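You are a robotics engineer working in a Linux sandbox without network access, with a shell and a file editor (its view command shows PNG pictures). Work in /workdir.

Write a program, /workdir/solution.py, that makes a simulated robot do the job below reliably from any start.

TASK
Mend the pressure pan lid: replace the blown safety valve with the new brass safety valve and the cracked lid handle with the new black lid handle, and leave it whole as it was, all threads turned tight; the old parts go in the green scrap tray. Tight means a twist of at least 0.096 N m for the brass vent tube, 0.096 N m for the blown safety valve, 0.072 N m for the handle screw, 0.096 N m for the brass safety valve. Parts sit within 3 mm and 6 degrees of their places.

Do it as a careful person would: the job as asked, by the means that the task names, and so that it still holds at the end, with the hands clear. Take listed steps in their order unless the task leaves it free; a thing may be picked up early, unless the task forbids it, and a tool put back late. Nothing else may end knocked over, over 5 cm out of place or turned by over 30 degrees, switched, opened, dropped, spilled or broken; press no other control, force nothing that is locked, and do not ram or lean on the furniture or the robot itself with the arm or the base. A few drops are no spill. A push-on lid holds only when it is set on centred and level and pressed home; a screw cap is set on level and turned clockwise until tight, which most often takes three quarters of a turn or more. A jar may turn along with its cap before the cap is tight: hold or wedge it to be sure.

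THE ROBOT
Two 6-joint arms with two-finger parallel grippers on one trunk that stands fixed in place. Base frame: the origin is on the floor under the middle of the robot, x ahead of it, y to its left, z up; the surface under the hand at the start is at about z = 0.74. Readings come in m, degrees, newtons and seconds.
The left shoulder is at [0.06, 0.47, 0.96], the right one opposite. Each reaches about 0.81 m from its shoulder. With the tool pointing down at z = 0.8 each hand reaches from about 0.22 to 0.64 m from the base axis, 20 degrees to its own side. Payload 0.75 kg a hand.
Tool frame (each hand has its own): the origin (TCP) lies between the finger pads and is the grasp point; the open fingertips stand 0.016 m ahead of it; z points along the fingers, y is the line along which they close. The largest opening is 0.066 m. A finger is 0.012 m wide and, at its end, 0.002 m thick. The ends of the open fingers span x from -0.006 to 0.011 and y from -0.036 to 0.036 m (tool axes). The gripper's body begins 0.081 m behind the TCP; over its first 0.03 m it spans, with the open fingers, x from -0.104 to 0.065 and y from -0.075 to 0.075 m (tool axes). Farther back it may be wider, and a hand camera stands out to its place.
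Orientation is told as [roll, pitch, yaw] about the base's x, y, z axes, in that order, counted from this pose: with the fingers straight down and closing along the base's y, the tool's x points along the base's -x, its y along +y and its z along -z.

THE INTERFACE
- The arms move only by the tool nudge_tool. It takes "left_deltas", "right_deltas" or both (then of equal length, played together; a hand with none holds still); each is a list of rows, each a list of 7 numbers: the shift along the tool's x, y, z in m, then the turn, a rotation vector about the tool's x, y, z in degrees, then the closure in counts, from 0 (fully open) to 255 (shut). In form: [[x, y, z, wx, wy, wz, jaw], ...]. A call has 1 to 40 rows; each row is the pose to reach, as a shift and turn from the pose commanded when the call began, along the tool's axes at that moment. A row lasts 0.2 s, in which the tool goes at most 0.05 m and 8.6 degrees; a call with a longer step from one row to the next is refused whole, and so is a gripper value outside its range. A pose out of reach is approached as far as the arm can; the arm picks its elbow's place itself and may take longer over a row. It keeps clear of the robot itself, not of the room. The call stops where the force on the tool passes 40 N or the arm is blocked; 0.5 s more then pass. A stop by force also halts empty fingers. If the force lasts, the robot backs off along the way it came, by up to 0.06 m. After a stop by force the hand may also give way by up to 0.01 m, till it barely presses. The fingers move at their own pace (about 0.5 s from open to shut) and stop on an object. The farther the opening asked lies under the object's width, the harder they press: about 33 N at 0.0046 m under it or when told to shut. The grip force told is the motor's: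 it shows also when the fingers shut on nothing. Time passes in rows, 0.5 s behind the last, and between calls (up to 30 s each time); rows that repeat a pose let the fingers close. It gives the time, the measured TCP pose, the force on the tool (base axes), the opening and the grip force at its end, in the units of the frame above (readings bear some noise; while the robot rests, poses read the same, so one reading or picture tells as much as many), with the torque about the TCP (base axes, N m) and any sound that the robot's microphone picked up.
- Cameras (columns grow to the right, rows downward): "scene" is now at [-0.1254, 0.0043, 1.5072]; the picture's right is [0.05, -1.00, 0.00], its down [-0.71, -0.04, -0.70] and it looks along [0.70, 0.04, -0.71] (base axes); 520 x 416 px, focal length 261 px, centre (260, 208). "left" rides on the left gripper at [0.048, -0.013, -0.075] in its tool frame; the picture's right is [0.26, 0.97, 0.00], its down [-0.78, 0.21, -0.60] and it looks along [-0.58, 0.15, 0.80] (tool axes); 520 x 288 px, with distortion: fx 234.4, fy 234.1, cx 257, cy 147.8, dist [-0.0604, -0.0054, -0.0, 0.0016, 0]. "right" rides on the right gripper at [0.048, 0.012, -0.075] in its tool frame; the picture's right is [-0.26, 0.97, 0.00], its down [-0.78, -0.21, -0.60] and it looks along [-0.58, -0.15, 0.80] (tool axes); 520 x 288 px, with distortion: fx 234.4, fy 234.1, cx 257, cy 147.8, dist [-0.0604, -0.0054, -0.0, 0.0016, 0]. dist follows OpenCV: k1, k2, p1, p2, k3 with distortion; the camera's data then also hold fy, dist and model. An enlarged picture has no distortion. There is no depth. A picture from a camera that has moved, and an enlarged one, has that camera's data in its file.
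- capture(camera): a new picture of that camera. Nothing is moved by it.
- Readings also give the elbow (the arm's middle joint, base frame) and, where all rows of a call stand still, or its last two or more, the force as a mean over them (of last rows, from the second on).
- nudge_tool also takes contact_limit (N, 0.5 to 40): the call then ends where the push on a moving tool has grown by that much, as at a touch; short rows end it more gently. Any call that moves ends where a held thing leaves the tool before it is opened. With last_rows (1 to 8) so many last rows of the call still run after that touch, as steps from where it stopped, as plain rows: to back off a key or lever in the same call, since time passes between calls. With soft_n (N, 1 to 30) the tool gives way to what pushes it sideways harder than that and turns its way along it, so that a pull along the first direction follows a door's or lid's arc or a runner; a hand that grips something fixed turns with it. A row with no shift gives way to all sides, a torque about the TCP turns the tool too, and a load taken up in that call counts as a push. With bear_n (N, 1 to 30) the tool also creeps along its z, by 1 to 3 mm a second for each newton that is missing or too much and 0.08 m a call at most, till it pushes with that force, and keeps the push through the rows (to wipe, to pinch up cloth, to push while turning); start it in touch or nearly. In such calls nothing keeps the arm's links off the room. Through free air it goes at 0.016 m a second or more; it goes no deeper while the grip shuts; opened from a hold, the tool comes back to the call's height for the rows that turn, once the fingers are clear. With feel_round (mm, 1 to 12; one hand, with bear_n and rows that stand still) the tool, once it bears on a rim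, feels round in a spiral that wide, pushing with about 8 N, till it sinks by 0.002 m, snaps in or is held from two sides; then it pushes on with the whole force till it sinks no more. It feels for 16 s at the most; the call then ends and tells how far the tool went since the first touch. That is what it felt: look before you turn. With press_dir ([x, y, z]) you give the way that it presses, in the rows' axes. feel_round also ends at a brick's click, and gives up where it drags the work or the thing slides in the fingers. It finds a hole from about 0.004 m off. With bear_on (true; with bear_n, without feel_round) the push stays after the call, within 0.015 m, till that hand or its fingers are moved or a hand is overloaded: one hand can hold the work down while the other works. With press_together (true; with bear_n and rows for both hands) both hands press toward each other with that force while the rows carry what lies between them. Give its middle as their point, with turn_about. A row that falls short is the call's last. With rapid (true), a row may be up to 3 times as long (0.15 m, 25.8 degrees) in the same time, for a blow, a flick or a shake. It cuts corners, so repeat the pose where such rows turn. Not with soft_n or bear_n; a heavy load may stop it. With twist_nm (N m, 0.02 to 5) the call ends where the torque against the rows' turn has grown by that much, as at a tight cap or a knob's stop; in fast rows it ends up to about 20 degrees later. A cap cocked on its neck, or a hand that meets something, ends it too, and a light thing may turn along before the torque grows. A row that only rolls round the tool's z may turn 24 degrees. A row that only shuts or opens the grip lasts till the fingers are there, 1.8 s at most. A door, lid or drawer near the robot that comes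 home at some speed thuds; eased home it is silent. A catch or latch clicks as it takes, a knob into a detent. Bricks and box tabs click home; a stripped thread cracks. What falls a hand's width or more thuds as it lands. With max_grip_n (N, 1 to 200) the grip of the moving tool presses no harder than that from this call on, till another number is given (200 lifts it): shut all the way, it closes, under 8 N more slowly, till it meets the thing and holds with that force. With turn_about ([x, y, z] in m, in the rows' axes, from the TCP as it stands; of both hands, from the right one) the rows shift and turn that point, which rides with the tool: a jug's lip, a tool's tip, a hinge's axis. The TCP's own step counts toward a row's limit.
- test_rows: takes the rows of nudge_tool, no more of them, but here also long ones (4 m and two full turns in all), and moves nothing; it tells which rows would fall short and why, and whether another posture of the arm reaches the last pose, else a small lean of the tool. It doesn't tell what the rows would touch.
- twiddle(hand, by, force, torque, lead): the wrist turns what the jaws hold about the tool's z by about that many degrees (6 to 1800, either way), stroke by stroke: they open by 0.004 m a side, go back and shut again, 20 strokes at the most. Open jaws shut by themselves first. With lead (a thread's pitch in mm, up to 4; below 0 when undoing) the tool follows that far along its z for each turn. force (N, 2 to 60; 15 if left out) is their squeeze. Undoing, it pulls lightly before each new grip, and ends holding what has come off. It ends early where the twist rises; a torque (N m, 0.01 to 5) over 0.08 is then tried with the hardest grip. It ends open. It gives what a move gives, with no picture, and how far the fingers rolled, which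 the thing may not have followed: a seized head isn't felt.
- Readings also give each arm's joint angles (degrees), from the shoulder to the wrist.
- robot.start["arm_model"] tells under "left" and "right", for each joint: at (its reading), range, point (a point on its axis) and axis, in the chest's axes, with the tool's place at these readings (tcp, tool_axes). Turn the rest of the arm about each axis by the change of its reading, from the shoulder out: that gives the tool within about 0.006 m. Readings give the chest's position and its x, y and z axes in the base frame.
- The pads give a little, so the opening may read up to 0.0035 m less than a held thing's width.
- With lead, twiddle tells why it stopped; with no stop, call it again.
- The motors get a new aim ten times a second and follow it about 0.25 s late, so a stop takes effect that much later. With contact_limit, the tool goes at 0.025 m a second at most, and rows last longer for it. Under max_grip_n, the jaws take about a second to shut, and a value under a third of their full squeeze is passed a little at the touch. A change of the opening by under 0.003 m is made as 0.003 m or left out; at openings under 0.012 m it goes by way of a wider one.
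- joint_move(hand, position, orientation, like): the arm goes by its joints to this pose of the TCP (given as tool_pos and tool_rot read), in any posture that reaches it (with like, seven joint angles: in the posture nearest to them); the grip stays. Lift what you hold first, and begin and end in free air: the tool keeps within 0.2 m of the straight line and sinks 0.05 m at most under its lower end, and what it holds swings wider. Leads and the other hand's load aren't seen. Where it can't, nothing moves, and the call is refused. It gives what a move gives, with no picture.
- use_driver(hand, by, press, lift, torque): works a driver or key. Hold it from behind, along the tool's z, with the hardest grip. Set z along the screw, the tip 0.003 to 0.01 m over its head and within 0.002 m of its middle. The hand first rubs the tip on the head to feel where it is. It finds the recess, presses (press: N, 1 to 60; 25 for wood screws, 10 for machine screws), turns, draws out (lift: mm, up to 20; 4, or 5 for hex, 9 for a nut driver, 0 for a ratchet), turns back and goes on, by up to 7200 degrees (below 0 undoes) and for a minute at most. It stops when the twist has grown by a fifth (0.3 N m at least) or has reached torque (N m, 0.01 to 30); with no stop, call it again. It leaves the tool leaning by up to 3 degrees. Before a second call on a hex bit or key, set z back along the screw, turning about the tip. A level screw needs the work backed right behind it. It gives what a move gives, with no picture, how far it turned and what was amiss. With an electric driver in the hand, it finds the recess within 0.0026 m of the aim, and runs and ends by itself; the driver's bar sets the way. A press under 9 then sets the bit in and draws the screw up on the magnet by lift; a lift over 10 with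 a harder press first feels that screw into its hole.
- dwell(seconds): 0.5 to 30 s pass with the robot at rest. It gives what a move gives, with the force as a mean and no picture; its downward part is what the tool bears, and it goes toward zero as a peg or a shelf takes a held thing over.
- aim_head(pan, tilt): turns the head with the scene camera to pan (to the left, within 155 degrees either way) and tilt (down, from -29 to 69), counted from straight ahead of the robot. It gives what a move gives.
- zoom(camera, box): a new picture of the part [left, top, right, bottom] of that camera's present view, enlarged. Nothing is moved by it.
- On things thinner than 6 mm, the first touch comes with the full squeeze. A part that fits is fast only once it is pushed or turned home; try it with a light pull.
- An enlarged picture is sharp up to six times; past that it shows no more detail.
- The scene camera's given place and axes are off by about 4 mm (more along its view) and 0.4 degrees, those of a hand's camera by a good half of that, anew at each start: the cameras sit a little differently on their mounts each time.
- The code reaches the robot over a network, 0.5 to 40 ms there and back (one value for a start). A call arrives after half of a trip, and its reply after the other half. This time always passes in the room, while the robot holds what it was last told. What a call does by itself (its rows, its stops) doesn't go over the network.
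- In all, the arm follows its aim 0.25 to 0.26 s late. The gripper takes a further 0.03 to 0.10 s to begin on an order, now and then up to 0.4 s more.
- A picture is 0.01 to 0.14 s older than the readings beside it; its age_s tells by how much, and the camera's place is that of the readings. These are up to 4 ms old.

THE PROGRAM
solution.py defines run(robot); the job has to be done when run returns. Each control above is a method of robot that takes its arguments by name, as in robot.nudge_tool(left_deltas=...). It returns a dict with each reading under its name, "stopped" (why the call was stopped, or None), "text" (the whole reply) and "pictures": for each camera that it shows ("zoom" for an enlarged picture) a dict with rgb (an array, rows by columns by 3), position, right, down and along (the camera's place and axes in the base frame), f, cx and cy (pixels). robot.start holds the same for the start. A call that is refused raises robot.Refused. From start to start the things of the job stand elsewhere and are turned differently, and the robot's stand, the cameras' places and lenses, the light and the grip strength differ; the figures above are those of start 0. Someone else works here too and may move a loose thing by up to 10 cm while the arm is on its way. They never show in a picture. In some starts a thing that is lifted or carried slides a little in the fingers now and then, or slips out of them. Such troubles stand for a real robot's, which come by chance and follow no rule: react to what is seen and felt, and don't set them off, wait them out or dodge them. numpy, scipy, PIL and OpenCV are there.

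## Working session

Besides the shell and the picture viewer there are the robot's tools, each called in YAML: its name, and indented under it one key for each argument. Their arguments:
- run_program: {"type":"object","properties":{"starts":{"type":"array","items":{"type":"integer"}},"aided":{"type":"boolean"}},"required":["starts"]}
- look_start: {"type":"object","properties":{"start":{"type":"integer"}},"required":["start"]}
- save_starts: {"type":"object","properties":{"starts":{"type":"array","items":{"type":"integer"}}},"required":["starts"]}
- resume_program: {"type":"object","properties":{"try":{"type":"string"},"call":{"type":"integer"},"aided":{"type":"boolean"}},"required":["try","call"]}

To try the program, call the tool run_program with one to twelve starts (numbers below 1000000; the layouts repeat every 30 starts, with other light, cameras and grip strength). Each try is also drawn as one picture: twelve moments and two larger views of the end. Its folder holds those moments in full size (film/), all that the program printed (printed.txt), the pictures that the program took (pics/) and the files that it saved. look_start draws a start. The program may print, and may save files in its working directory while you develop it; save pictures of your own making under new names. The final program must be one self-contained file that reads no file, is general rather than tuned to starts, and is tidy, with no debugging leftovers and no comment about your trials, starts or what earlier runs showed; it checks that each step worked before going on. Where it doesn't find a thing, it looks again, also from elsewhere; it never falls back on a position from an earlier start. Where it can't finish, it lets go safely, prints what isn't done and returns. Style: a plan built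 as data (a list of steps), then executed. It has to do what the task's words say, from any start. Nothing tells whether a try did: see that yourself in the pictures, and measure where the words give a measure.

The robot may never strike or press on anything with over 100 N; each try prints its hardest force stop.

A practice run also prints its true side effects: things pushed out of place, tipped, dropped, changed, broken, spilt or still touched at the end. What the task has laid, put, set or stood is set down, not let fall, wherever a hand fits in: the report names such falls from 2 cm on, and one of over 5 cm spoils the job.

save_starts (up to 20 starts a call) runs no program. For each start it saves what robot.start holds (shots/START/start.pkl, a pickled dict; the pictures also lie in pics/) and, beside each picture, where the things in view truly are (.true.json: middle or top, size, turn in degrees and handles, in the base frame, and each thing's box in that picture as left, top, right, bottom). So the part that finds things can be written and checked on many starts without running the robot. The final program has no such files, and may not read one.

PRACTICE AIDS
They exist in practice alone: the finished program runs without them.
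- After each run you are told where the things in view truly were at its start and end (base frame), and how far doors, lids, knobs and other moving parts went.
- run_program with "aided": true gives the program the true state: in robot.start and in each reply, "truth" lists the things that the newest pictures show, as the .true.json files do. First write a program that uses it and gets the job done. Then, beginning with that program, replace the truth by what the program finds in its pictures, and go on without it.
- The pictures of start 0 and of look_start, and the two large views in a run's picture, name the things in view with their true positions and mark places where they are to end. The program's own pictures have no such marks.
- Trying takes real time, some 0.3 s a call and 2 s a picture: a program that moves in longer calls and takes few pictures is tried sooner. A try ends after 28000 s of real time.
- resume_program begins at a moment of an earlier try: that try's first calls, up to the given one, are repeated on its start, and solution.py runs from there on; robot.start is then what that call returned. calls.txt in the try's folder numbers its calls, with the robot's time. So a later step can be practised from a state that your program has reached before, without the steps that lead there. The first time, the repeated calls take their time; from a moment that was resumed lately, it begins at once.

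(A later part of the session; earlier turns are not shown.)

```bash
cd /workdir; cat src/30_models.py src/40_arm.py
```

```text
# ---------------------------------------------------------------- the things, in mm
# Every part of the lid is drawn where it sits on the whole lid: origin on the table under the lid's
# middle, x along the handle. Screws and valves have their origin under the middle of the head.

def sections(*cuts):
    return [(x, side * y, z) for x, y, heights in cuts for side in (-1, 1) for z in heights]


def pair(corners, opening, **options):
    return [Solid([(x, side * (opening / MM / 2 + y), z) for x, y, z in corners], **options) for side in (-1, 1)]


def basin(half_x, half_y, corner, wall, top, chamfer=0):
    """A tray: its outline, its floor and its four walls."""
    outline = [p for x in (-1, 1) for y in (-1, 1) for z, inset in ((0, chamfer), (2 * chamfer, 0), (top, 0))
               for p in circle(corner - inset, z, x * (half_x - corner), y * (half_y - corner), 24)]
    return ([Solid(outline, fold=60, blocks=False), box(-half_x + 3, half_x - 3, half_y - 3, 0, 4, weight=0)]
            + [box(side * half_x, side * (half_x - wall), half_y - corner / 2, 0, top, weight=0) for side in (-1, 1)]
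            + [box(corner / 2 - half_x, half_x - corner / 2, wall / 2, 0, top, side * (half_y - wall / 2), weight=0)
               for side in (-1, 1)])


FINGER_END = [(-1.7, -0.07, 16), (8.34, -0.07, 16), (-1.7, 1.5, 16), (8.34, 1.5, 16)]
FINGER_TIP = FINGER_END + [(-12.2, 2.8, -14), (13, 2.8, -14), (-4, 19, -14), (14.2, 14.8, -14)]
FINGER = FINGER_END + [(-30.4, 7.8, -66), (21.1, 7.8, -66), (-8, 49.3, -66), (24.4, 37.8, -66)]
KNUCKLE = [(x, y, z) for y in (9, 27) for x, z in ((15, -24.5), (21.5, -39), (27.7, -51), (12, -70), (0, -70))]
FINGER_POINTS = np.vstack([samples(pair(FINGER_TIP, 0)[1:], 3.5 * MM), samples(pair(FINGER, 0)[1:] + pair(KNUCKLE, 0)[1:], 12 * MM)])
BODY_POINTS = MM * np.array([(x, y, -74) for x in np.linspace(-110, 70, 10) for y in np.linspace(-80, 80, 7)]
                            + [(x, y, -115) for x in (-110, 70) for y in np.linspace(-80, 80, 7)]
                            + [(x, y, -57) for x in (45, 70) for y in (-35, 0, 35)])
TIP = np.array([0.0, 0.0, 16 * MM])


def fingers(opening):
    return pair(FINGER_TIP, opening, fold=180)


def hand(opening):
    return pair(FINGER, opening, weight=0) + pair(KNUCKLE, opening, weight=0)


def hand_points(opening):
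    finger = FINGER_POINTS + (0, opening / 2, 0)
    return np.vstack([finger, finger * (1, -1, 1), BODY_POINTS])


SCREW = [lathe([(4.5, 0), (4.5, 2.8), (3.64, 4)]), Ring(0, 0, 4, 2.75), lathe([(2, -18), (2.5, -17.3), (2.5, 0)], fold=60, weight=2)]
SLOT = MM * np.array([[[(r, side * y, 1.15 * r - 3.15) for r in np.linspace(0.9, 2.45, 6)] for side in (-1, 1)] for y in (0.54, 0.78)])
VALVE = [lathe([(10.35, 0), (10.35, 10.9)], n=6), lathe([(4.45, 10.9), (4.45, 12)]), lathe([(3.9, -7), (3.9, 0)])]
GUARD = [box(77, 121, 13, 50, 52), box(121, 123, 16.8, 50, 72)] + [Ring(x, 0, 52, 3.33) for x in (86, 110)]
HANDLE = [box(74, 124, 15, 36, 50),
          rounded(sections((36, 9.24, (53.2, 54.4)), (71.1, 11.94, (53.2, 54.4))), 3),
          rounded(sections((127.5, 10.7, (36.1, 46)), (160.6, 8.07, (36.1, 46))), 4),
          rounded(sections((160.6, 8.07, (36.1, 46)), (242, 11.4, (36.1, 46)), (247.4, 9.25, (36.1, 46)),
                           (250.9, 5.7, (36.1, 46))), 4),
          rounded(sections((235.9, 7.55, (3, 36)), (245.2, 7.55, (3, 36))), 3)]
HANDLE += [Ring(x, 0, 50, 3.16) for x in (86, 110)]
LID = [lathe([(98.3, 0), (98.3, 17.9)], n=96), lathe([(88.05, 20.3), (75.1, 26.6)], n=96),
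       lathe([(11, 26.7), (9.5, 36.4)]), lathe([(10.5, 28.7), (9.53, 36.4)], 46), Ring(46, 0, 36.4, 4.4),
       box(75.4, 121.8, 13.55, 21, 36), lathe([(14.67, 46.7), (14.67, 67.85), (7.8, 71.4)]), lathe([(7.8, 71.4), (7.8, 80.7)])]
LID += [part for x in (86, 110) for part in (lathe([(4.82, 36), (4.82, 39.8), (4, 41.45)], x), Ring(x, 0, 41.45, 2.6))]
STUDS = 5.4 * MM
RACK_TOP, RACK_HOLES = 19.0, ((-30.3, 3.1), (-70.4, 3.1), (-115.5, 4.45))
TRAY = basin(160, 110, 17, 5, 12.5) + [box(-134, -12.3, 13, 4, RACK_TOP), box(-66.3, -50.6, 19.5, 4, 40, 65.5)]
TRAY += [Ring(x, 0, RACK_TOP, radius, weight=2) for x, radius in RACK_HOLES]
SCRAP = basin(149.3, 79.2, 14, 4, 29, 2)
DRIVER = moved([lathe([(10, -101), (15.5, -95), (16, -55), (14, -30), (10.5, -17)], n=24, fold=180),
                lathe([(10.5, -17), (11, -5), (7, 0)], n=24, fold=180), lathe([(2.5, 0), (2.5, 102)], n=12, fold=180)],
               pose((0, 0, 13 * MM), turn((0, 93.4, 0))))


# ---------------------------------------------------------------- the arms

JOINTS = [0, 1, 3, 4, 5, 6]
LEAD_UP = np.array([0.10, 0.52, 0.32, 0.10, 0.12, 0.10])
LEAD_DOWN = np.array([0.10, 0.98, 0.30, 0.10, 0.12, 0.10])
MOST_LEAD = np.array([1.0, 2.5, 1.5, 0.6, 0.6, 0.6])
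LEAD_AT_REST = (LEAD_UP - LEAD_DOWN) / 2
SOFTNESS = np.array([0.1, 0.22, 0.18, 0.0, 0.0, 0.0])
OFFSET_DOUBT = np.array([1.0, 1.0, 1.0, 2.0, 2.0, 2.0])
STICK = np.array([0.08, 0.12, 0.12, 0.10, 0.10, 0.10])
JOINT_CHOICES = [[j for j in range(6) if k >> j & 1] for k in range(1, 64)]
SHUT = 255.0
WRIST = np.array([0.0, 0.0, -0.2])


def jaw_for(opening):
    return float(np.interp(opening / MM, [0.0, 11.8, 14.0, 26.9, 45.1, 66.1], [SHUT, 210, 200, 150, 80, 0]))


class Trouble(Exception):
    """A step did not work."""


class Link:
    """Calls the robot and keeps its newest readings."""

    def __init__(self, robot):
        self.robot, self.now, self.arms = robot, robot.start, []

    def call(self, control, **arguments):
        reply = getattr(self.robot, control)(**arguments)
        if "left_tool_pos" in reply:
            self.now = reply
            for arm in self.arms:
                arm.read()
        return reply

    def picture(self, camera):
        return self.call("capture", camera=camera)["pictures"][camera]

    def enlarged(self, camera, lens, point, span):
        """A picture that is about `span` high at a point. `lens` is the camera's whole view."""
        times = min(lens.height / (span * lens.scale(point)), 6.0)
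        if times < 1.1:
            return self.picture(camera)
        half = np.array([lens.width, lens.height]) / times / 2
        middle = np.clip(lens.project(point), half, (lens.width, lens.height) - half)
        corners = [float(x) for x in (*(middle - half), *(middle + half))]
        return self.call("zoom", camera=camera, box=corners)["pictures"]["zoom"]


class Chain:
    """The kinematics of one arm, angles in degrees."""

    def __init__(self, model, chest):
        self.zero = np.array(model["at"])[JOINTS]
        self.limits = np.array(model["range"])[JOINTS]
        self.points = carry(chest, np.array(model["point"])[JOINTS])
        self.axes = unit(np.array(model["axis"])[JOINTS]) @ chest[:3, :3].T
        u, _, v = np.linalg.svd(np.array(model["tool_axes"]).T)
        self.end = chest @ pose(model["tcp"], u @ v)

    def walk(self, joints):
        """The tool's pose, and a point on each joint's axis with its direction."""
        motion, points, axes = np.eye(4), [], []
        for point, axis, angle in zip(self.points, self.axes, joints - self.zero):
            points.append(carry(motion, point)), axes.append(motion[:3, :3] @ axis)
            rot = turn(axis * angle)
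            motion = motion @ pose(point - rot @ point, rot)
        return motion @ self.end, np.array(points), np.array(axes)

    def forward(self, joints):
        return self.walk(joints)[0]

    def slopes(self, joints, point):
        """How a point that rides with the tool shifts (m) and turns (degrees) for a degree of each joint."""
        _, points, axes = self.walk(joints)
        return np.vstack([np.radians(np.cross(axes, point - points)).T, axes.T])

    def solve(self, goal, joints):
        """The joint angles nearest to the given ones that reach a pose, or None."""
        joints, weights = np.array(joints, float), np.array([300.0] * 3 + [1.0] * 3)
        for _ in range(25):
            here = self.forward(joints)
            miss = twist_of(goal @ inv(here), here[:3, 3]) * weights
            if np.abs(miss).max() < 2e-3:
                return joints
            slopes = self.slopes(joints, here[:3, 3]) * weights[:, None]
            step = np.linalg.solve(slopes.T @ slopes + 1e-4 * np.eye(6), slopes.T @ miss)
            joints += step * min(1.0, 20 / max(np.abs(step).max(), 1e-9))
        return None


def between(a, b, share):
    return pose(a[:3, 3] + share * (b[:3, 3] - a[:3, 3]),
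                turn(share * turn_of(b[:3, :3] @ a[:3, :3].T)) @ a[:3, :3])


def gap(a, b):
    """How far two poses lie apart, in m and in degrees."""
    return np.linalg.norm(a[:3, 3] - b[:3, 3]), np.linalg.norm(turn_of(a[:3, :3].T @ b[:3, :3]))


class Arm:
    """One arm with its hand and camera.

    The joints truly stand a few degrees off their readings; `offsets` is learnt from every look at a
    thing that lies level. They also stick, so `aim`, their command, is kept ahead of them."""

    def __init__(self, link, side):
        self.link, self.side = link, side
        start = link.robot.start
        chest = pose(start["chest position"], np.array(start["chest axes"], float).T)
        self.chain = Chain(start["arm_model"][side], chest)
        self.offsets, self.doubt = np.zeros(6), np.diag(OFFSET_DOUBT ** 2)
        self.learnt_at = None
        self.jaw, self.touching, self.calibrated = 0.0, False, False
        self.read()
        self.lens = View(start["pictures"][side])
        self.mount = inv(self.told) @ self.lens.camera
        self.aim = self.joints + self.felt_lead()
        link.arms.append(self)

    def reading(self, name):
        return np.array(self.link.now[f"{self.side}_{name}"], float)

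    def read(self):
        rot = Rotation.from_euler("xyz", self.reading("tool_rot"), degrees=True).as_matrix() @ DOWNWARD
        self.told = pose(self.reading("tool_pos"), rot)
        angles = self.reading("joint angles")[JOINTS]
        solved = self.chain.solve(self.told, angles)
        self.joints = angles if solved is None else solved
        self.opening = float(self.reading("opening"))
        self.force = self.reading("mean force" if f"{self.side}_mean force" in self.link.now else "wrist_force")
        self.torque = float(-self.reading("torque") @ rot[:, 2])

    def felt_lead(self):
        """How far the commands lead the joints, by the force reading. Friction shows in it only by half."""
        wrist = self.chain.walk(self.joints)[1][4]
        torques = -np.degrees(self.force @ self.chain.slopes(self.joints, wrist)[:3])
        return SOFTNESS * torques * (1 if self.touching else 2)

    @property
    def place(self):
        return self.chain.forward(self.joints + self.offsets)

    def distance(self, points):
        """How far points lie from the shoulder, seen from above."""
        return np.linalg.norm((points - self.chain.points[0])[..., :2], axis=-1)

    def joints_for(self, goal, near):
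        joints = self.chain.solve(goal, near + self.offsets)
        return None if joints is None else joints - self.offsets

    def posture(self, goal):
        """The joint angles that reach a pose with the elbow up and the wrist bent down, or None."""
        chain, joints = self.chain, self.chain.zero.copy()
        if self.distance(carry(goal, WRIST)) > 0.59:
            return None
        bearings = [np.degrees(np.arctan2(*(a[:3, 3] - chain.points[0])[1::-1])) for a in (chain.end, goal)]
        joints[0] += (bearings[1] - bearings[0]) * np.sign(chain.axes[0][2])
        here, _, axes = chain.walk(joints)
        rest = goal[:3, :3] @ (align(here[:3, 2], goal[:3, 2]) @ here[:3, :3]).T
        joints[5] += turn_of(rest) @ goal[:3, 2] * np.sign(axes[5] @ here[:3, 2])
        joints = self.joints_for(goal, joints)
        if joints is None:
            return None
        joints[5] = wrap(joints[5])
        inside = (joints > chain.limits[:, 0] + 4) & (joints < chain.limits[:, 1] - 4)
        return joints if inside.all() and joints[0] < 70 and joints[2] > 25 and joints[4] > 8 and abs(joints[3]) < 110 else None

    def strain(self, goal):
        """How awkward a pose is for the arm: 0 where it is easy, infinite out of reach."""
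        joints = self.posture(goal)
        if joints is None:
            return np.inf
        over = np.array([3 * (joints[0] - 64), 72 - joints[2], joints[2] - 140, 35 - joints[4], joints[4] - 110,
                         abs(joints[3]) - 55, abs(joints[5]) - 145])
        return float(((np.maximum(over, 0) / 12) ** 2).sum() + (joints[5] / 250) ** 2)

    # ------------------------------------------------------------ moving

    def set_jaw(self, opening):
        if opening is not None:
            self.jaw = jaw_for(opening)

    def play(self, aims, jaws=None, **options):
        """One call through the given joint commands. Gives why it was stopped, or None."""
        back = inv(self.chain.forward(self.aim))
        steps = [back @ self.chain.forward(aim) for aim in aims]
        jaws = [self.jaw] * len(aims) if jaws is None else jaws
        rows = [[float(x) for x in (*step[:3, 3], *turn_of(step[:3, :3]), jaw)] for step, jaw in zip(steps, jaws)]
        stopped = self.link.call("nudge_tool", **{f"{self.side}_deltas": rows}, **options)["stopped"]
        lead = self.felt_lead()
        if not stopped:
            asked = aims[-1] - self.joints
            lead = asked if self.touching else np.where(SOFTNESS > 0, (asked + lead) / 2, np.clip(asked, -LEAD_UP, LEAD_UP))
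        self.aim = self.joints + np.clip(lead, -MOST_LEAD, MOST_LEAD)
        return stopped

    def run(self, aims, jaws=None):
        stopped = self.play(aims, jaws)
        if stopped:
            raise Trouble(f"the {self.side} arm stopped: {stopped}")

    def route(self, goals, pace, turn_pace):
        """Joint commands along straight lines through the goals, each joint led by what it sticks."""
        aims, here, joints, lead = [], self.place, self.joints, self.aim - self.joints
        for goal in goals:
            length, angle = gap(here, goal)
            rows = int(max(1, np.ceil(length / pace), np.ceil(angle / turn_pace)))
            for row in range(1, rows + 1):
                reached = self.joints_for(between(here, goal, row / rows), joints)
                if reached is None:
                    raise Trouble(f"a place is out of the {self.side} arm's reach")
                way = reached - joints
                lead = lead + np.minimum(np.abs(way) * rows / 0.1, 1) * (np.where(way > 0, LEAD_UP, -LEAD_DOWN) - lead)
                aims.append(reached + lead)
                joints = reached
            here = goal
        return aims

    def move(self, *goals, opening=None, pace=0.025, turn_pace=6.0):
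        self.set_jaw(opening)
        self.touching = False
        aims = self.route(goals, pace, turn_pace)
        for part in np.array_split(np.array(aims), int(np.ceil(len(aims) / 24))):
            self.run(list(part))

    def push(self, newtons):
        """What the joint commands must lead by to press straight down."""
        return -newtons * SOFTNESS * np.degrees(self.chain.slopes(self.joints, self.told[:3, 3])[2])

    def bear(self, newtons=0.0):
        """Take the strain off the joints, so that they don't creep on, and leave a push straight down."""
        self.touching = newtons > 0
        self.play([self.joints + LEAD_AT_REST + self.push(newtons)] * 3)

    def step(self, chosen, by, rows=1):
        """Turn only the chosen joints."""
        aim, way = self.joints + LEAD_AT_REST, np.zeros(6)
        aim[chosen] = self.joints[chosen] + np.where(by > 0, LEAD_UP[chosen], -LEAD_DOWN[chosen])
        way[chosen] = by
        rows = max(rows, int(np.ceil(np.abs(by).sum() / 3)))
        self.run([aim + way * min(row / rows, 1) for row in range(rows + 2)])

    def slopes(self, point):
        return self.chain.slopes(self.joints + self.offsets, carry(self.place, point))

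    def miss(self, goal, point):
        """The shift and turn, in the base frame, that would take a point of the tool to its goal."""
        return twist_of(goal @ inv(self.place), carry(self.place, point))

    def settle(self, goal, point=TIP, within=1.2 * MM):
        """Small steps, each by the joints that suit it best, till the tool is near its goal."""
        self.touching = False
        weights = np.array([1 / within] * 3 + [1.5] * 3)
        for _ in range(4):
            want, slopes = self.miss(goal, point) * weights, self.slopes(point) * weights[:, None]
            if np.abs(want).max() < 1:
                break
            options = []
            for chosen in JOINT_CHOICES:
                part = slopes[:, chosen]
                step = np.linalg.lstsq(part, want, rcond=None)[0]
                options.append((((part @ step - want) ** 2).sum() + ((part * STICK[chosen]) ** 2).sum(), chosen, step))
            _, chosen, step = min(options, key=lambda option: option[0])
            self.step(chosen, 0.9 * step)

    def line_up(self, goal, point=TIP, sinking=False, within=0.35 * MM):
        """Turn the wrist, which hardly sticks, till a point of the tool is right over its goal, or till
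        `sink` would take it there."""
        self.touching = False
        weights = np.array([1 / within, 1 / within, 2.5])
        for _ in range(7):
            miss, slopes = self.miss(goal, point), self.slopes(point)
            way = slopes[:, 1] / slopes[2, 1] if sinking else np.eye(6)[2]
            miss = (miss - way * miss[2])[[0, 1, 5]] * weights
            slopes = (slopes - np.outer(way, slopes[2]))[[0, 1, 5], 3:] * weights[:, None]
            if np.abs(miss).max() < 1:
                break
            by = np.linalg.solve(slopes.T @ slopes + 0.3 * np.eye(3), slopes.T @ miss)
            useful = np.abs(by) * np.linalg.norm(slopes, axis=0) > 0.4
            if useful.any():
                self.step(np.arange(3, 6)[useful], by[useful])

    def height(self, point=TIP):
        return carry(self.place, point)[2]

    def plumb(self, level, point=TIP):
        """Take a point straight up or down to a height, by the shoulder and the wrist alone."""
        way = level - self.height(point)
        self.touching = False
        by = np.linalg.lstsq(self.slopes(point)[:3, [1, 3, 4]], way * UP, rcond=0.05)[0]
        self.step([1, 3, 4], by, rows=1 + int(abs(way) / (3 * MM)))

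    def sink(self, level, point=TIP, spare=0.0):
        """Lower a point to a height by the shoulder alone, pressing lightly on what stops it. Gives how
        far above that height it stays."""
        for extra in (0.0, spare):
            way = level - self.height(point)
            if way < -0.3 * MM:
                self.touching = True
                self.step([1], np.array([(way - extra) / self.slopes(point)[2, 1]]), rows=1 + int(-way / (2.5 * MM)))
        return self.height(point) - level

    def grip(self, opening):
        """Move only the fingers. Gives the opening reached."""
        self.set_jaw(opening)
        self.play([self.aim] * 2)
        return self.opening

    def rolled(self, degrees):
        """The present command with the hand rolled clockwise, as seen from above."""
        _, _, axes = self.chain.walk(self.joints)
        return self.aim + np.r_[np.zeros(5), degrees * np.sign(axes[5] @ self.told[:3, 2])]

    def roll_rows(self, start, end, jaw, pace=23.5, push=0.0):
        steps = max(1, int(np.ceil(abs(end - start) / pace)))
        return [(self.rolled(start + (end - start) * (k + 1) / steps) + push, jaw) for k in range(steps)]

    def strokes(self, starts, end):
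        """For each start: roll there with open fingers, grip and roll to `end`, in degrees from the present roll.
        Ends holding. Gives why it was stopped, or None."""
        rows, angle = [], 0.0
        for start in starts:
            rows += self.roll_rows(angle, angle, self.jaw) + self.roll_rows(angle, start, self.jaw) + self.roll_rows(start, start, SHUT)
            rows += self.roll_rows(start, end, SHUT) + self.roll_rows(end, end, SHUT)
            angle = end
        return self.play(*zip(*rows))

    def roll(self, degrees, pace=23.5, **options):
        """Roll clockwise and stay. Gives why the roll was stopped, or None."""
        aims = [aim for aim, _ in self.roll_rows(0.0, degrees, self.jaw, pace)]
        return self.play(aims + aims[-1:], **options)

    # ------------------------------------------------------------ seeing

    def views(self, point, *spans):
        """Pictures that are about so high at a point."""
        self.lens.camera = self.place @ self.mount
        return [View(self.link.enlarged(self.side, self.lens, point, span), self.lens.camera) for span in spans]

    def in_view(self):
        """The hand, as something that hides other things."""
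        return hand(self.opening), self.place, 0.5 * MM

    def sight(self, views, model, place, about, strays, others, riders):
        """Fit a thing that lies level, and improve the joint offsets by it. Each of `strays` is a guess at
        how far (m, degrees) it may lie from `place`; the later ones serve where the first fits poorly."""
        doubt = np.zeros((10, 10))
        doubt[:6, :6] = self.doubt
        if self.learnt_at is not None:
            travel = np.abs(self.joints - self.learnt_at)
            doubt[:6, :6] += np.diag(0.02 ** 2 + (0.004 * travel) ** 2 + (0.002 * travel[:5].sum()) ** 2)
        slopes = np.zeros((6, 10))
        slopes[:, :6] = -self.chain.slopes(self.joints + self.offsets, carry(place, about))
        slopes[:3, 6:9], slopes[5, 9] = np.eye(3), 1.0
        slopes = np.kron(np.eye(2), place[:3, :3].T) @ slopes
        priors = [doubt + np.diag([0.0] * 6 + [far, far, 0.4 * MM, turned]) ** 2 for far, turned in strays]
        spreads = [slopes @ prior @ slopes.T + doubts(0.2 * MM, 0.1) for prior in priors]
        seen, which = find_any(views, model, place, spreads, about, others, riders)
        if seen.score < FAIR:
            return seen
        gain = priors[which] @ slopes.T @ np.linalg.inv(spreads[which])
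        change = gain @ twist_of(inv(place) @ seen.place, about)
        self.doubt = (priors[which] - gain @ (spreads[which] - seen.doubt) @ gain.T)[:6, :6]
        before = self.place
        self.offsets, self.learnt_at = self.offsets + change[:6], self.joints
        for view in views:
            view.camera = self.place @ self.mount
        found = self.place @ inv(before) @ seen.place
        level = spin(yaw_of(found))
        return seen._replace(place=pose(carry(found, about) - carry(level, about)) @ level)

    def calibrate(self):
        """Find how the camera sits on its mount, from how it sees the fingers."""
        about, groups = np.array([0.003, 0, 0.016]), []
        for opening in (0.014, 0.05):
            self.grip(opening)
            tips = [about] if opening < 0.02 else [about + (0, side * self.opening / 2, 0) for side in (-1, 1)]
            views = [self.views(carry(self.place, tip - (0, 0, 0.006)), 0.034)[0] for tip in tips]
            for view in views:
                view.camera, view.model = self.mount, fingers(self.opening)
            groups += views
        tries = [fit(groups, None, place, doubts(3 * MM, 0.25), self.mount[:3, 3], expected=np.eye(4), start=3 * MM)
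                 for _, place in seek(groups[0], groups[0].model, [np.eye(4)], 7 * MM, about, grain=0.3 * MM)]
        best = fit(groups, None, max(tries, key=score_of).place, doubts(15 * MM, 0.25), self.mount[:3, 3],
                   expected=np.eye(4), start=0.6 * MM)
        if best.score < FAIR:
            raise Trouble(f"the {self.side} camera does not show the fingers clearly")
        self.mount, self.calibrated = inv(best.place) @ self.mount, True
```

```bash
cd /workdir; cat src/50_things.py src/60_bench.py
```

```text
# ---------------------------------------------------------------- what is known of the things

Grip = namedtuple("Grip", "tool width cost")
Thread = namedtuple("Thread", "pitch length period width opening leeway press")
Post = namedtuple("Post", "seat tool half rest")


def grips(pinches, pads):
    """All ways to hold a thing, each as the tool's pose in the thing's frame. A pinch is a point, the line
    to close along, the width there and a cost; a pad is where that point lies on the fingers, and a cost."""
    for point, line, width, cost in pinches:
        for y in (unit(line), -unit(line)):
            for angle in np.arange(0, 360, 7.5):
                x = turn(y * angle) @ unit(np.cross(y, UP + (1e-6, 0, 0)))
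                rot = np.array([x, y, np.cross(x, y)]).T
                for across, deep, extra in pads:
                    tool = pose(np.array(point) * MM - rot @ (TIP + (across * MM, 0, -deep * MM)), rot)
                    yield Grip(tool, width * MM, cost + extra)


def round_about(point, angles, width, cost=0.0):
    return [(point, turn((0, 0, angle))[:, 0], width, cost) for angle in angles]


class Kind:
    """One sort of thing: where to look at it (`focus`, in pictures so high), the point that goes first into
    its seat (`foot`), how to hold it, which of its sides can lie down, and from what slant it rocks onto the first."""

    def __init__(self, model, focus, spans, foot=(0, 0, 0), pinches=(), pads=(), downs=(), thread=None, slants=()):
        self.model, self.spans, self.thread = model, spans, thread
        self.focus, self.foot = np.array(focus) * MM, np.array(foot) * MM
        self.grips = list(grips(pinches, pads))
        self.spins = range(0, 360, thread.period or 30) if thread else [0]
        corners = np.vstack([part.points for part in model])
        self.size = np.ptp(corners, axis=0).max()
        self.points = samples(model, self.size / 16)
        faces, self.middle = ConvexHull(corners).equations[:, :3], (corners.min(0) + corners.max(0)) / 2

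        def lying(tilt):
            return shift(*-carry(tilt, self.middle)[:2], -carry(tilt, corners)[:, 2].min()) @ tilt

        self.rests = [lying(pose(rot=align(faces[(faces @ unit(down)).argmax()], -UP))) for down in downs]
        self.slants = [lying(pose(rot=turn((slant, 0, 0))) @ self.rests[0]) for slant in slants]
        self.leans = [lying(pose(rot=turn((0, tilt, 0))) @ spin(angle)) for tilt in (22, 45, 65, 90, 115, 135, 158)
                      for angle in range(0, thread.period or 1, 30)] if thread else self.rests

    def turned(self, postures):
        """Postures in all the headings, some degrees apart, in which they look different."""
        def period(posture):
            return self.thread.period or 1 if self.thread and abs(posture[2, 2]) > 0.99 else 360
        return [spin(heading) @ posture for posture in postures for heading in range(0, period(posture), 15 if self.size < 0.1 else 5)]


X, Y = np.eye(3)[:2]
SCREWS = Kind(SCREW, (0, 0, -4), (0.10, 0.036), (0, 0, -18), round_about((0, 0, 1.5), range(0, 180, 30), 9.0),
              [(2.8, 4, 0), (5, 3.5, 0.8), (2.8, 2.2, 0.8), (5, 2, 1.4)], [(1, 0, -0.1), UP],
              Thread(0.8 * MM, 4.8 * MM, None, 9 * MM, 0.013, 1.2 * MM, 6))
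VALVES = Kind(VALVE, (0, 0, 3), (0.10, 0.04), (0, 0, -7),
              round_about((0, 0, 5.5), (30, 90, 150), 17.9) + round_about((0, 0, 5.5), (0, 60, 120), 20.7, 2.0),
              [(2, 6, 0), (4, 4, 0.4), (5, 2.5, 1.0)], [-UP, (0.866, 0.5, 0), UP], Thread(1.3 * MM, 4.0 * MM, 60, 18 * MM, 0.028, 1.6 * MM, 14))
GUARDS = Kind(GUARD, (105, 0, 54), (0.11, 0.055), (98, 0, 50),
              [((122, 0, 63), Y, 33.6, 0), ((100, 0, 51), Y, 26, 3), ((88, 0, 51), UP, 2, 3), ((122, 0, 64), X, 2, 3)],
              [(2.5, 6, 0), (4, 3, 1)], [-UP, X, Y, -Y, (-0.41, 0, 0.91)])
HANDLES = Kind(HANDLE, (112, 0, 48), (0.2, 0.075), (98, 0, 36),
               [((x, 0, z), line, width, cost) for x, z, cost in ((112, 44, 0), (140, 41, 0.3), (175, 41, 0.5))
                for line, width in ((Y, 30), (UP, 16))] + [((240.5, 0, 8), X, 15.3, 3)],
               [(3, 5.5, 0), (4, 3, 1)], [(-0.2, 0, -1), Y, -Y, UP], slants=(-14, 14))
LIDS = Kind(LID, (85, 0, 45), (0.2, 0.06), pinches=[((95, 0, 40), Y, 30, 0)], pads=[(3, 10, 0), (3, 3, 1)])
TRAYS = Kind(TRAY, (-50, 0, 19), (0.2, 0.06))
SCRAPS = Kind(SCRAP, (0, 0, 15), (0.3,))
DRIVERS = Kind(DRIVER, (-50, 0, 15), (0.2,))


def work_pose(x, z, lean=0.0):
    return shift(x * MM, 0, z * MM) @ pose(rot=turn((0, -lean, 0)) @ DOWNWARD) @ shift(0, 0, -TIP[2])


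INNER = Post(shift(86 * MM, 0, 52 * MM), work_pose(87.2, 52.4), 19, 0)
OUTER = Post(shift(110 * MM, 0, 52 * MM), work_pose(110.2, 53.6, 8), 19, 4)
VENT = Post(shift(46 * MM, 0, 36.4 * MM), work_pose(47, 39.3), 30, 0)


class Thing:
    """A thing and its `seat` on its `holder`: a tray, the lid, an arm or, without one, the table."""

    def __init__(self, name, kind, holder=None, seat=None, post=None, seen=True):
        self.name, self.kind, self.holder, self.seat, self.post = name, kind, holder, seat, post
        self.seen, self.lost, self.score = seen, False, 0.0
        self.viewer, self.stray, self.slots, self.hints = None, None, None, []
        self.wound = self.full if post and holder else 0.0

    @property
    def full(self):
        """The degrees that take a screw or valve from the start of its thread to its seat; `wound` counts them."""
        return 360 * self.kind.thread.length / self.kind.thread.pitch

    @property
    def rise(self):
        return self.seat[2, 3] - self.post.seat[2, 3]

    @property
    def place(self):
        return self.seat if self.holder is None else self.holder.place @ self.seat

    @property
    def focus(self):
        return carry(self.place, self.kind.focus)

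    def put(self, holder, place):
        self.holder, self.seat = holder, place if holder is None else inv(holder.place) @ place


class Spot:
    """Where a thing is to go: any of some seats on a holder, `depth` deep in a hole. A hole wants an upright hand."""

    def __init__(self, holder, seats, depth=0.0):
        self.holder, self.seats, self.depth = holder, seats, depth
        self.fuss = 2.2 if depth else 1.0

    def place(self, seat):
        return seat if self.holder is None else self.holder.place @ seat


class Lost(Trouble):
    """A thing is not where it was thought to be."""

    def __init__(self, thing):
        super().__init__(f"the {thing.name} is not where it was")
        thing.lost, thing.hints = True, [(thing.holder, thing.seat)]


# ---------------------------------------------------------------- the bench: seeing it and moving over it

STILL, NUDGED, UNSURE, WAY_OFF = (0.7 * MM, 0.4), (2 * MM, 2.0), (9 * MM, 4.0), (22 * MM, 6.0)
IN_HAND = [((1.2 * MM, 0.3 * MM, 1.2 * MM), (1.5, 3, 2)), ((4 * MM, 0.5 * MM, 4 * MM), (4, 14, 8)),
           ((9 * MM, 1 * MM, 9 * MM), (6, 32, 10))]
BY_ITS_HEAD = [((2 * MM, 0.5 * MM, 2 * MM), (8, 8, 1)), IN_HAND[-1]]
PLAY = {HANDLES: ((0.4 * MM, 0.4 * MM, 0.03 * MM), (0.03, 0.03, 1.5)), GUARDS: ((MM, MM, 0.03 * MM), (0.03, 0.03, 3.0))}
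LYING_FLAT = [((1.2 * MM, 1.2 * MM, 0.03 * MM), (0.03, 0.03, 2.5))]
AT_REST = [((1.5 * MM, 1.5 * MM, 0.6 * MM), (2, 2, 3)), ((8 * MM, 8 * MM, 1.5 * MM), (5, 5, 14))]


class Bench:
    """The two arms and what they know of the things on the table."""

    def __init__(self, robot):
        self.link = Link(robot)
        self.left, self.right = self.arms = Arm(self.link, "left"), Arm(self.link, "right")
        self.lid, self.tray, self.scrap = self.bases = (
            Thing("lid", LIDS), Thing("repair tray", TRAYS), Thing("scrap tray", SCRAPS))
        things = [*self.bases,
                  Thing("cracked handle", HANDLES, self.lid, np.eye(4)),
                  Thing("guard", GUARDS, self.lid, np.eye(4)),
                  Thing("inner screw", SCREWS, self.lid, INNER.seat, INNER),
                  Thing("outer screw", SCREWS, self.lid, OUTER.seat, OUTER),
                  Thing("blown valve", VALVES, self.lid, VENT.seat, VENT, seen=False),
                  Thing("new handle", HANDLES, self.tray, shift(-144.4 * MM, 65.9 * MM, 4 * MM)),
                  Thing("screwdriver", DRIVERS, self.tray, shift(0, -62.5 * MM, 4 * MM), seen=False),
                  Thing("new valve", VALVES, post=VENT)]
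        self.things = {thing.name: thing for thing in things}
        self.edges = None

    def other(self, arm):
        return self.right if arm is self.left else self.left

    def nearest_arm(self, point, rather=None):
        return min(self.arms, key=lambda arm: arm.distance(point) - 0.12 * (arm is (rather or self.left)))

    def known(self, *without):
        """The things whose place is known, but for the given ones and what rides on those."""
        def sure(thing):
            return not isinstance(thing, Thing) or (
                thing.seat is not None and not thing.lost and thing not in without and sure(thing.holder))
        return [thing for thing in self.things.values() if sure(thing)]

    def held(self, arm):
        return next((thing for thing in self.known() if thing.holder is arm), None)

    def solids(self, *without):
        return [part.moved(thing.place) for thing in self.known(*without) if thing.holder not in self.arms
                for part in thing.kind.model if part.blocks]

    def hiders(self, arm, point, *without):
        """What may stand between an arm's camera and a point."""
        return [arm.in_view()] + [(thing.kind.model, thing.place, (0.7 if thing.seen else 2) * MM) for thing in self.known()
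                                  if thing not in without and np.linalg.norm(thing.focus - point) < 0.1 + thing.kind.size]

    def whole(self, base, without=None):
        """The parts that have been seen to ride on a tray or the lid, and the model of it with them."""
        riders = [thing for thing in self.things.values()
                  if thing.holder is base and thing.seen and not thing.lost and thing is not without]
        return riders, base.kind.model + [part for thing in riders for part in moved(thing.kind.model, thing.seat)]

    # ------------------------------------------------------------ the hand cameras

    def sight(self, arm, views, base, point, without=None):
        """Correct the place of a tray or the lid, and the arm's joint offsets. Tells whether it was there."""
        things = self.whole(base, without)[0]
        loose = [thing for thing in things if base is self.lid and not thing.post]
        model = base.kind.model + [part for thing in things if thing not in loose for part in moved(thing.kind.model, thing.seat)]
        riders = [Rider(thing.kind.model, thing.seat, np.eye(4) if self.misfit(thing) < 3.5 * MM else thing.seat,
                        doubts(*PLAY[thing.kind]), thing.kind.foot) for thing in loose]
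        strays = [base.stray, UNSURE] if base.viewer is arm else [UNSURE, WAY_OFF]
        seen = arm.sight(views, model, base.place, carry(inv(base.place), point), strays,
                         self.hiders(arm, point, base, *things), riders)
        if seen.score >= FAIR:
            base.seat, base.viewer, base.stray = seen.place, arm, STILL
            for thing, seat in zip(loose, seen.seats):
                thing.seat = seat
        return seen.score >= FAIR or seen.count < 30

    def misfit(self, part, seat=np.eye(4)):
        """How far the screw holes of the handle or the guard lie from where they are at a seat on the lid."""
        holes = [INNER.seat[:3, 3], OUTER.seat[:3, 3]]
        off = carry(part.seat, holes) - carry(seat, holes)
        return np.linalg.norm(off[:, :2], axis=1).max() if part.holder is self.lid and off[:, 2].max() < 2.6 * MM else np.inf

    def refit(self, arm, views, thing, slacks):
        """Correct the place of a part. `slacks` say how far it may have shifted and turned: along the tool's
        axes if it is held, else along the table's. Tells whether it was there."""
        axes = thing.place[:3, :3].T @ (arm.place[:3, :3] if thing.holder is arm else np.eye(3))
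        seen, _ = find_any(views, thing.kind.model, thing.place, [doubts(*slack, axes) for slack in slacks],
                           thing.kind.focus, self.hiders(arm, thing.focus, thing))
        if seen.score >= FAIR:
            thing.put(thing.holder, seen.place)
            thing.seen, thing.viewer, thing.score = True, arm, seen.score
            self.ground(arm, thing)
        return seen.score >= FAIR

    def ground(self, arm, thing):
        """A part on the bare table that seems to float or to be sunk in tells how far the arm's shoulder sags."""
        hold, sag = inv(arm.place) @ thing.place, TABLE - carry(thing.place, thing.kind.points)[:, 2].min()
        if thing.holder is None and abs(sag) < 9 * MM:
            arm.offsets[1] += sag / arm.slopes(carry(hold, thing.kind.middle))[2, 1]
            thing.put(None, arm.place @ hold)

    def examine(self, arm, thing, point=None, slacks=AT_REST):
        """Look at a thing from where the hand is, and at what it lies on."""
        point = thing.focus if point is None else point
        views = arm.views(point, *thing.kind.spans)
        base = thing if thing in self.bases else thing.holder
        if base in self.bases and not self.sight(arm, views, base, point, None if base is thing else thing):
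            raise Lost(base)
        if base is None and thing.viewer is not arm:
            slacks = slacks[1:]
        if base is not thing and not self.refit(arm, views[::-1] if base and thing.seen else views, thing, slacks):
            raise Lost(thing)
        return views

    def vantage(self, arm, point, height, side=0.0):
        """A pose from which the hand's camera has a clear view of a point."""
        way = point - arm.chain.points[0]
        facing = pose(point, turn((0, 0, np.degrees(np.arctan2(way[1], way[0])))))
        poses = [facing @ pose(rot=turn((0, -lean, 0))) @ spin(side) @ pose(rot=DOWNWARD) @ shift(0, 0, -height - TIP[2])
                 for lean in (0, 12, 24, 36)]
        strains = [arm.strain(tool) + 0.5 * k for k, tool in enumerate(poses)]
        return poses[int(np.argmin(strains))]

    def visit(self, arm, thing):
        if thing.holder is None and thing not in self.bases and arm.learnt_at is None:
            self.visit(arm, min(self.bases, key=lambda base: arm.distance(base.focus)))
        self.travel(arm, self.vantage(arm, thing.focus, 0.06 if arm.learnt_at is not None else 0.09), 0.06)
        self.examine(arm, thing)

    # ------------------------------------------------------------ moving

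    def outline(self, arm, opening=None):
        """Points of the hand and of what it holds, in the tool's frame."""
        thing = self.held(arm)
        if thing:
            return np.vstack([hand_points(arm.opening), carry(thing.seat, thing.kind.points)])
        return np.vstack([hand_points(arm.opening), hand_points(opening or arm.opening)])

    def travel(self, arm, goal, opening=None):
        """Go up, across and down again, no higher than it takes to clear everything."""
        if self.other(arm).distance(self.other(arm).place[:3, 3]) > 0.3 and not self.parking:
            self.park(self.other(arm))
        end = arm.posture(goal)
        if end is None:
            raise Trouble(f"a place is out of the {arm.side} arm's reach")
        start, points, solids = arm.place, self.outline(arm, opening), self.solids()
        shares = np.linspace(0, 1, 2 + int(max(gap(start, goal)[0] / 0.02, np.abs(end - arm.joints).max() / 6)))
        path = [arm.chain.forward(arm.joints + arm.offsets + share * (end - arm.joints)) for share in shares]
        margin, level = (14 if self.held(arm) else 22) * MM, min(start[2, 3], goal[2, 3])
        for share, tool in zip(shares, path):
            tool[2, 3] = max(level, start[2, 3] + share * (goal[2, 3] - start[2, 3]))
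            while clearance(solids, carry(tool, points), margin) < margin:
                level = tool[2, 3] = tool[2, 3] + 4 * MM
        for tool in path:
            tool[2, 3] = max(tool[2, 3], level)
        if level > start[2, 3] + 3 * MM:
            arm.move(path[0], pace=0.012)
        arm.move(*path[1:], opening=opening)
        if level > goal[2, 3] + 3 * MM:
            arm.move(goal, pace=0.012)

    parking = False

    def park(self, arm):
        """Take an arm out of the way and out of the head camera's view."""
        goal = pose(arm.chain.points[0] * (1, 1.17, 0) + (0.22, 0, 1.08), DOWNWARD)
        if gap(arm.place, goal)[0] > 0.04:
            self.parking = True
            try:
                if arm.height() < TABLE + 0.12:
                    arm.move(shift(0, 0, 0.05) @ arm.place, pace=0.012)
                self.travel(arm, goal)
            finally:
                self.parking = False

    # ------------------------------------------------------------ finding room

    def room(self, points, solids):
        """How far points lie, seen from above, from what stands higher than they do."""
        out = np.ones(len(points))
        for solid in solids:
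            if solid.points[:, 2].max() > points[0, 2]:
                hull = ConvexHull(solid.points[:, :2]).equations
                out = np.minimum(out, (points[:, :2] @ hull[:, :2].T + hull[:, 2]).max(1))
        return out

    def brink(self, points):
        """How far points lie from the table's edge."""
        return -(points[:, :2] @ self.edges[:, :2].T + self.edges[:, 2]).max(1)

    def free_seats(self, thing, holder, rest, arms, headings=range(0, 360, 45), margin=0.04, places=1):
        """For each heading the best free seats on a tray's floor or the table, the best first."""
        if holder:
            half, frame = holder.kind.model[0].points.max(0) - 0.025, holder.place @ shift(0, 0, 4 * MM)
        else:
            half, frame = (0.22, 0.6), shift(0.42, 0.15, TABLE)
        grid = np.array([(x, y, 0) for x in np.arange(-half[0], half[0], 0.015) for y in np.arange(-half[1], half[1], 0.015)])
        middles, solids = carry(frame, grid), self.solids(thing)
        effort = np.linalg.norm(middles - thing.focus, axis=1) / 0.3
        for arm in arms:
            effort += (np.maximum(np.abs(arm.distance(middles) - 0.4) - 0.09, 0) / 0.05) ** 2
        options = []
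        for heading in headings:
            shadow = carry(spin(heading) @ rest, thing.kind.points) * (1, 1, 0)
            shadow = shadow[np.unique((shadow / 0.018).round(), axis=0, return_index=True)[1]] + 5 * MM * UP
            points = carry(frame, (grid[:, None] + shadow).reshape(-1, 3))
            room = self.room(points, solids).reshape(len(grid), -1).min(1)
            brink = self.brink(points).reshape(len(grid), -1).min(1) if holder is None else 1.0
            cost = effort + 20 * np.maximum(1 - room / margin, 0) ** 2 + 100 * (room < 0.004) + (np.maximum(0.045 - brink, 0) / 0.005) ** 2
            for _ in range(places):
                seat = frame @ flat(*grid[cost.argmin()], heading) @ rest
                options.append((cost.min(), inv(holder.place) @ seat if holder else seat))
                cost[np.linalg.norm(grid - grid[cost.argmin()], axis=1) < 0.4 / places] = np.inf
        options.sort(key=lambda option: option[0])
        return [seat for cost, seat in options if cost < options[0][0] + (2 if holder else 16)]
```

```bash
cd /workdir; cat src/65_find.py
```

```text
# ---------------------------------------------------------------- finding things

Trial = namedtuple("Trial", "score place tilt")
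HEAD_POSES = ((10, 52), (32, 47), (-18, 56))
FLAT_ON_TABLE = doubts((10 * MM, 10 * MM, 5 * MM), (0.3, 0.3, 4))


class Finder(Bench):
    """Finds the trays and the lid with the head camera, and loose parts with any camera."""

    def overview(self, pan, tilt):
        for arm in self.arms:
            self.park(arm)
        self.link.call("aim_head", pan=pan, tilt=tilt)
        return View(self.link.picture("scene"))

    def locate(self, base):
        """Find a tray or the lid: roughly in the whole picture, then in enlarged ones."""
        about, fits = np.array([0.0, 0.0, 0.02]), []
        base.lost = True
        for head in HEAD_POSES:
            wide, model = self.overview(*head), self.whole(base)[1]
            top, guesses = wide.from_above(np.array([0.48, 0.12, TABLE]) + about, 0.75, 3 * MM), []
            for y in (-0.22, 0.12, 0.46):
                trials = [flat(0.48, y, TABLE, yaw) for yaw in range(0, 180 if base is self.scrap else 360, 5)]
                guesses += seek(top, model, trials, 0.2, about, grain=6 * MM, keep=2, level=True)
            others = [other for other in self.known() if other in self.bases]
            for _, place in sorted(guesses, key=lambda guess: -guess[0]):
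                if all(gap(place, other.place)[0] > 0.1 for other in others):
                    view = View(self.link.enlarged("scene", wide, carry(place, base.kind.middle), 0.36))
                    fits.append(find([view], model, place, FLAT_ON_TABLE, about, []))
                    if fits[-1].score > 0.65:
                        break
            best = max(fits, key=score_of, default=Fit(None))
            if best.score > (FAIR if head == HEAD_POSES[-1] else GOOD):
                base.seat, base.lost, base.viewer = flat(*best.place[:2, 3], TABLE, yaw_of(best.place)), False, None
                return
        raise Trouble(f"the {base.name} is nowhere to be seen")

    def map_table(self):
        """Find the table's near and left edge: the first long straight ones beyond the things. Behind them and
        to their right, only a little more room is counted on."""
        view = self.overview(*HEAD_POSES[0])
        corners = np.vstack([carry(base.place, base.kind.points) for base in self.bases]) * (1, 1, 0) + TABLE * UP
        low, high = corners.min(0), corners.max(0)
        edges = [(1, 0, -high[0] - 0.03), (0, -1, low[1] - 0.1)]
        for bearing, corner, span in ((180, low, low[1] - high[1]), (90, (low[0], high[1], TABLE), low[0] - high[0] - 0.25)):
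            normals = np.array([turn((0, 0, bearing + angle))[:, 0] for angle in np.arange(-5, 5.1, 0.5)])
            starts = corner + np.arange(-0.03, 0.25, 0.003)[:, None] * turn((0, 0, bearing))[:, 0]
            lines = (np.cross(UP, normals)[:, None] * np.linspace(0, span, 50)[:, None]).reshape(-1, 3)
            tone = tone_of(view.read(view.smooth, view.project(starts[:, None] + lines))).reshape(len(starts), len(normals), -1, 3)
            contrast = np.quantile(np.abs(tone[2:] - tone[:-2]).mean(3), 0.15, axis=2)
            first = np.append(np.flatnonzero(contrast.max(1) > 0.08), 12)[0]
            step, angle = np.unravel_index(contrast[:first + 4].argmax(), contrast.shape)
            edges.append((*normals[angle, :2], -normals[angle] @ starts[step + 1]))
        self.edges = np.array(edges)

    def guesses(self, view, thing, postures, middle, half):
        """Where round a point of the table a picture shows something like a part, as scores and points."""
        kind = thing.kind
        grain = np.clip(kind.size / 24, MM, 5 * MM)
        top = view.from_above(middle + 0.01 * UP, half + kind.size, grain / 1.02)
        trials = [pose(middle + 2 * MM * UP) @ place for place in kind.turned(postures)]
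        found = seek(top, kind.model, trials, half, kind.middle, grain=grain, keep=10, level=True, apart=kind.size / 2)
        guesses = []
        for score, place in found:
            point = self.landing(view.eye, carry(place, kind.middle))
            place = pose(point - carry(place, kind.middle)) @ place
            seen = fit([view], kind.model, place, doubts(3 * MM, 12), kind.middle, start=2 * grain)
            guesses.append((score + seen.score, point))
        return guesses

    def landing(self, eye, point):
        """Where on a line of sight a thing lies that would have its middle at `point` on the bare table."""
        ray, height = (eye - point) / (eye - point)[2], point[2] - TABLE - 2 * MM
        feet = point - height * UP + ray * np.arange(0, 0.055, 0.002)[:, None]
        inside = np.min([solid.depth(feet) for solid in self.solids()], axis=0) < 0
        return feet[np.append(inside, False).argmin()] + height * UP

    def scans(self, thing, last):
        """Batches of guesses from the head camera and the hand cameras: first round a place, then everywhere."""
        kind = thing.kind
        half, postures = (0.1, [kind.rests, kind.leans]) if kind.thread else (0.1 + kind.size / 4, [kind.rests])
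        grid = [last * (1, 1, 0) + (2 * half * x, 2 * half * y, TABLE) for x, y in product((-2, -1, 0, 1, 2), range(-5, 6))]
        grid = sorted((p for p in grid if self.brink(p[None])[0] > -0.8 * half), key=lambda p: np.linalg.norm(p - last))
        near = [p for p in grid if np.linalg.norm(p - last) < 3.1 * half]
        for head, tiles, swept in zip(HEAD_POSES, (near, grid), (near, grid[len(near):])):
            wide = self.overview(*head)
            views = [View(self.link.enlarged("scene", wide, tile, 2.2 * half + kind.size)) for tile in tiles]
            for some in postures:
                yield [guess for view, tile in zip(views, tiles) for guess in self.guesses(view, thing, some, tile, half)]
            for tile in swept:
                arm = self.nearest_arm(tile)
                tool = self.vantage(arm, tile - 0.06 * unit((tile - arm.chain.points[0]) * (1, 1, 0)), 0.2)
                if arm.strain(tool) < np.inf:
                    self.travel(arm, tool, 0.066)
                    yield self.guesses(arm.views(tile, 2.4 * half)[0], thing, sum(postures, []), tile, half)

    def identify(self, thing, point):
        """Look from two sides whether a part lies at a point, and how. That it rests is likelier than that it leans."""
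        arm, kind = self.nearest_arm(point), thing.kind
        grain, trials = np.clip(kind.size / 40, 0.5 * MM, 3 * MM), None
        if arm.learnt_at is None:
            self.visit(arm, min(self.bases, key=lambda base: arm.distance(base.focus)))
        for side, least in ((0, 0.58), (70, 0.71)):
            tool, base = self.vantage(arm, point, 0.06 + kind.size / 3, side), self.under(point)
            if arm.strain(tool) == np.inf:
                return False
            self.travel(arm, tool, 0.06)
            if base:
                self.sight(arm, arm.views(point, 0.2), base, point)
            views, others = arm.views(point, kind.size + (0.025 if trials else 0.05)), self.hiders(arm, point, thing)
            solids = self.solids(thing, self.things["screwdriver"])

            def weigh(method, place, tilt, before=None):
                doubt = doubts(3 * MM if before else 6 * MM, (tilt, tilt, 8), place[:3, :3].T)
                seen = method(views, kind.model, place, doubt, kind.middle, others)
                sunk = -clearance(solids, carry(seen.place, kind.points), 0.0)
                score = seen.score + (0.06 if tilt < 5 else 0.0) - max(sunk - 5 * MM, 0.0) / 0.025
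                return Trial(score if before is None else 0.4 * before + 0.6 * score, seen.place, tilt)

            if trials:
                trials = [weigh(find, trial.place, trial.tilt, trial.score) for trial in trials]
            else:
                trials = []
                for postures, tilt in ((kind.rests, 2.5), (kind.leans, 9.0)):
                    fans = [[pose(point - carry(place, kind.middle)) @ place for place in kind.turned([one])] for one in postures]
                    starts = [place for fan in fans for _, place in seek(views[0], kind.model, fan, 0.024, kind.middle, others, grain)]
                    trials += sorted((weigh(fit, place, tilt) for place in starts), key=score_of)[-3:]
            best = max(trials, key=score_of, default=None)
            if not best or best.score < least or self.twin_at(thing, carry(best.place, kind.middle)):
                return False
            point = carry(best.place, kind.middle)
        thing.put(self.under(point), best.place)
        thing.lost, thing.seen, thing.viewer = False, True, arm
        self.ground(arm, thing)
        return True

    def under(self, point):
        """The tray or lid that a point lies over, or None."""
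        for base in self.known():
            local = carry(inv(base.place), point)
            if base in self.bases and base.kind.model[0].depth(np.array([[*local[:2], 5 * MM]]))[0] < 0:
                return base
        return None

    def twin_at(self, thing, point):
        """Whether another part of the same kind is known to lie at a point."""
        return any(other.kind is thing.kind and np.linalg.norm(carry(other.place, thing.kind.middle) - point) < 0.01
                   for other in self.known(thing))

    def search(self, thing):
        """Find a part: first at the seats where it was or was to go, then anywhere."""
        last, tried = self.tray.focus if thing.seat is None else thing.focus, []
        for holder, seat in [hint for hint in thing.hints if gap(Spot(hint[0], []).place(hint[1]), thing.place)[0] < 0.05]:
            thing.holder, thing.seat, thing.lost = holder, seat, False
            with suppress(Lost):
                self.visit(self.nearest_arm(thing.focus), thing)
            if not thing.lost and (thing.score > 0.6 or holder and holder.lost):
                return
        thing.lost, thing.hints, pool = True, [], []
        for count, guesses in enumerate(self.scans(thing, last)):
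            pool = sorted(pool + guesses, key=lambda guess: 0.6 * np.linalg.norm(guess[1] - last) - guess[0])
            for _ in range(3):
                pool = [(score, point) for score, point in pool if self.brink(point[None])[0] > -0.01
                        and not self.twin_at(thing, point) and all(np.linalg.norm(point - other) > 0.015 for other in tried)]
                point = next((point for score, point in pool if score > max(0.92 - 0.08 * count, 0.68)), None)
                if point is not None:
                    tried.append(point)
                    if self.identify(thing, point):
                        return
        raise Trouble(f"the {thing.name} is nowhere to be seen")
```

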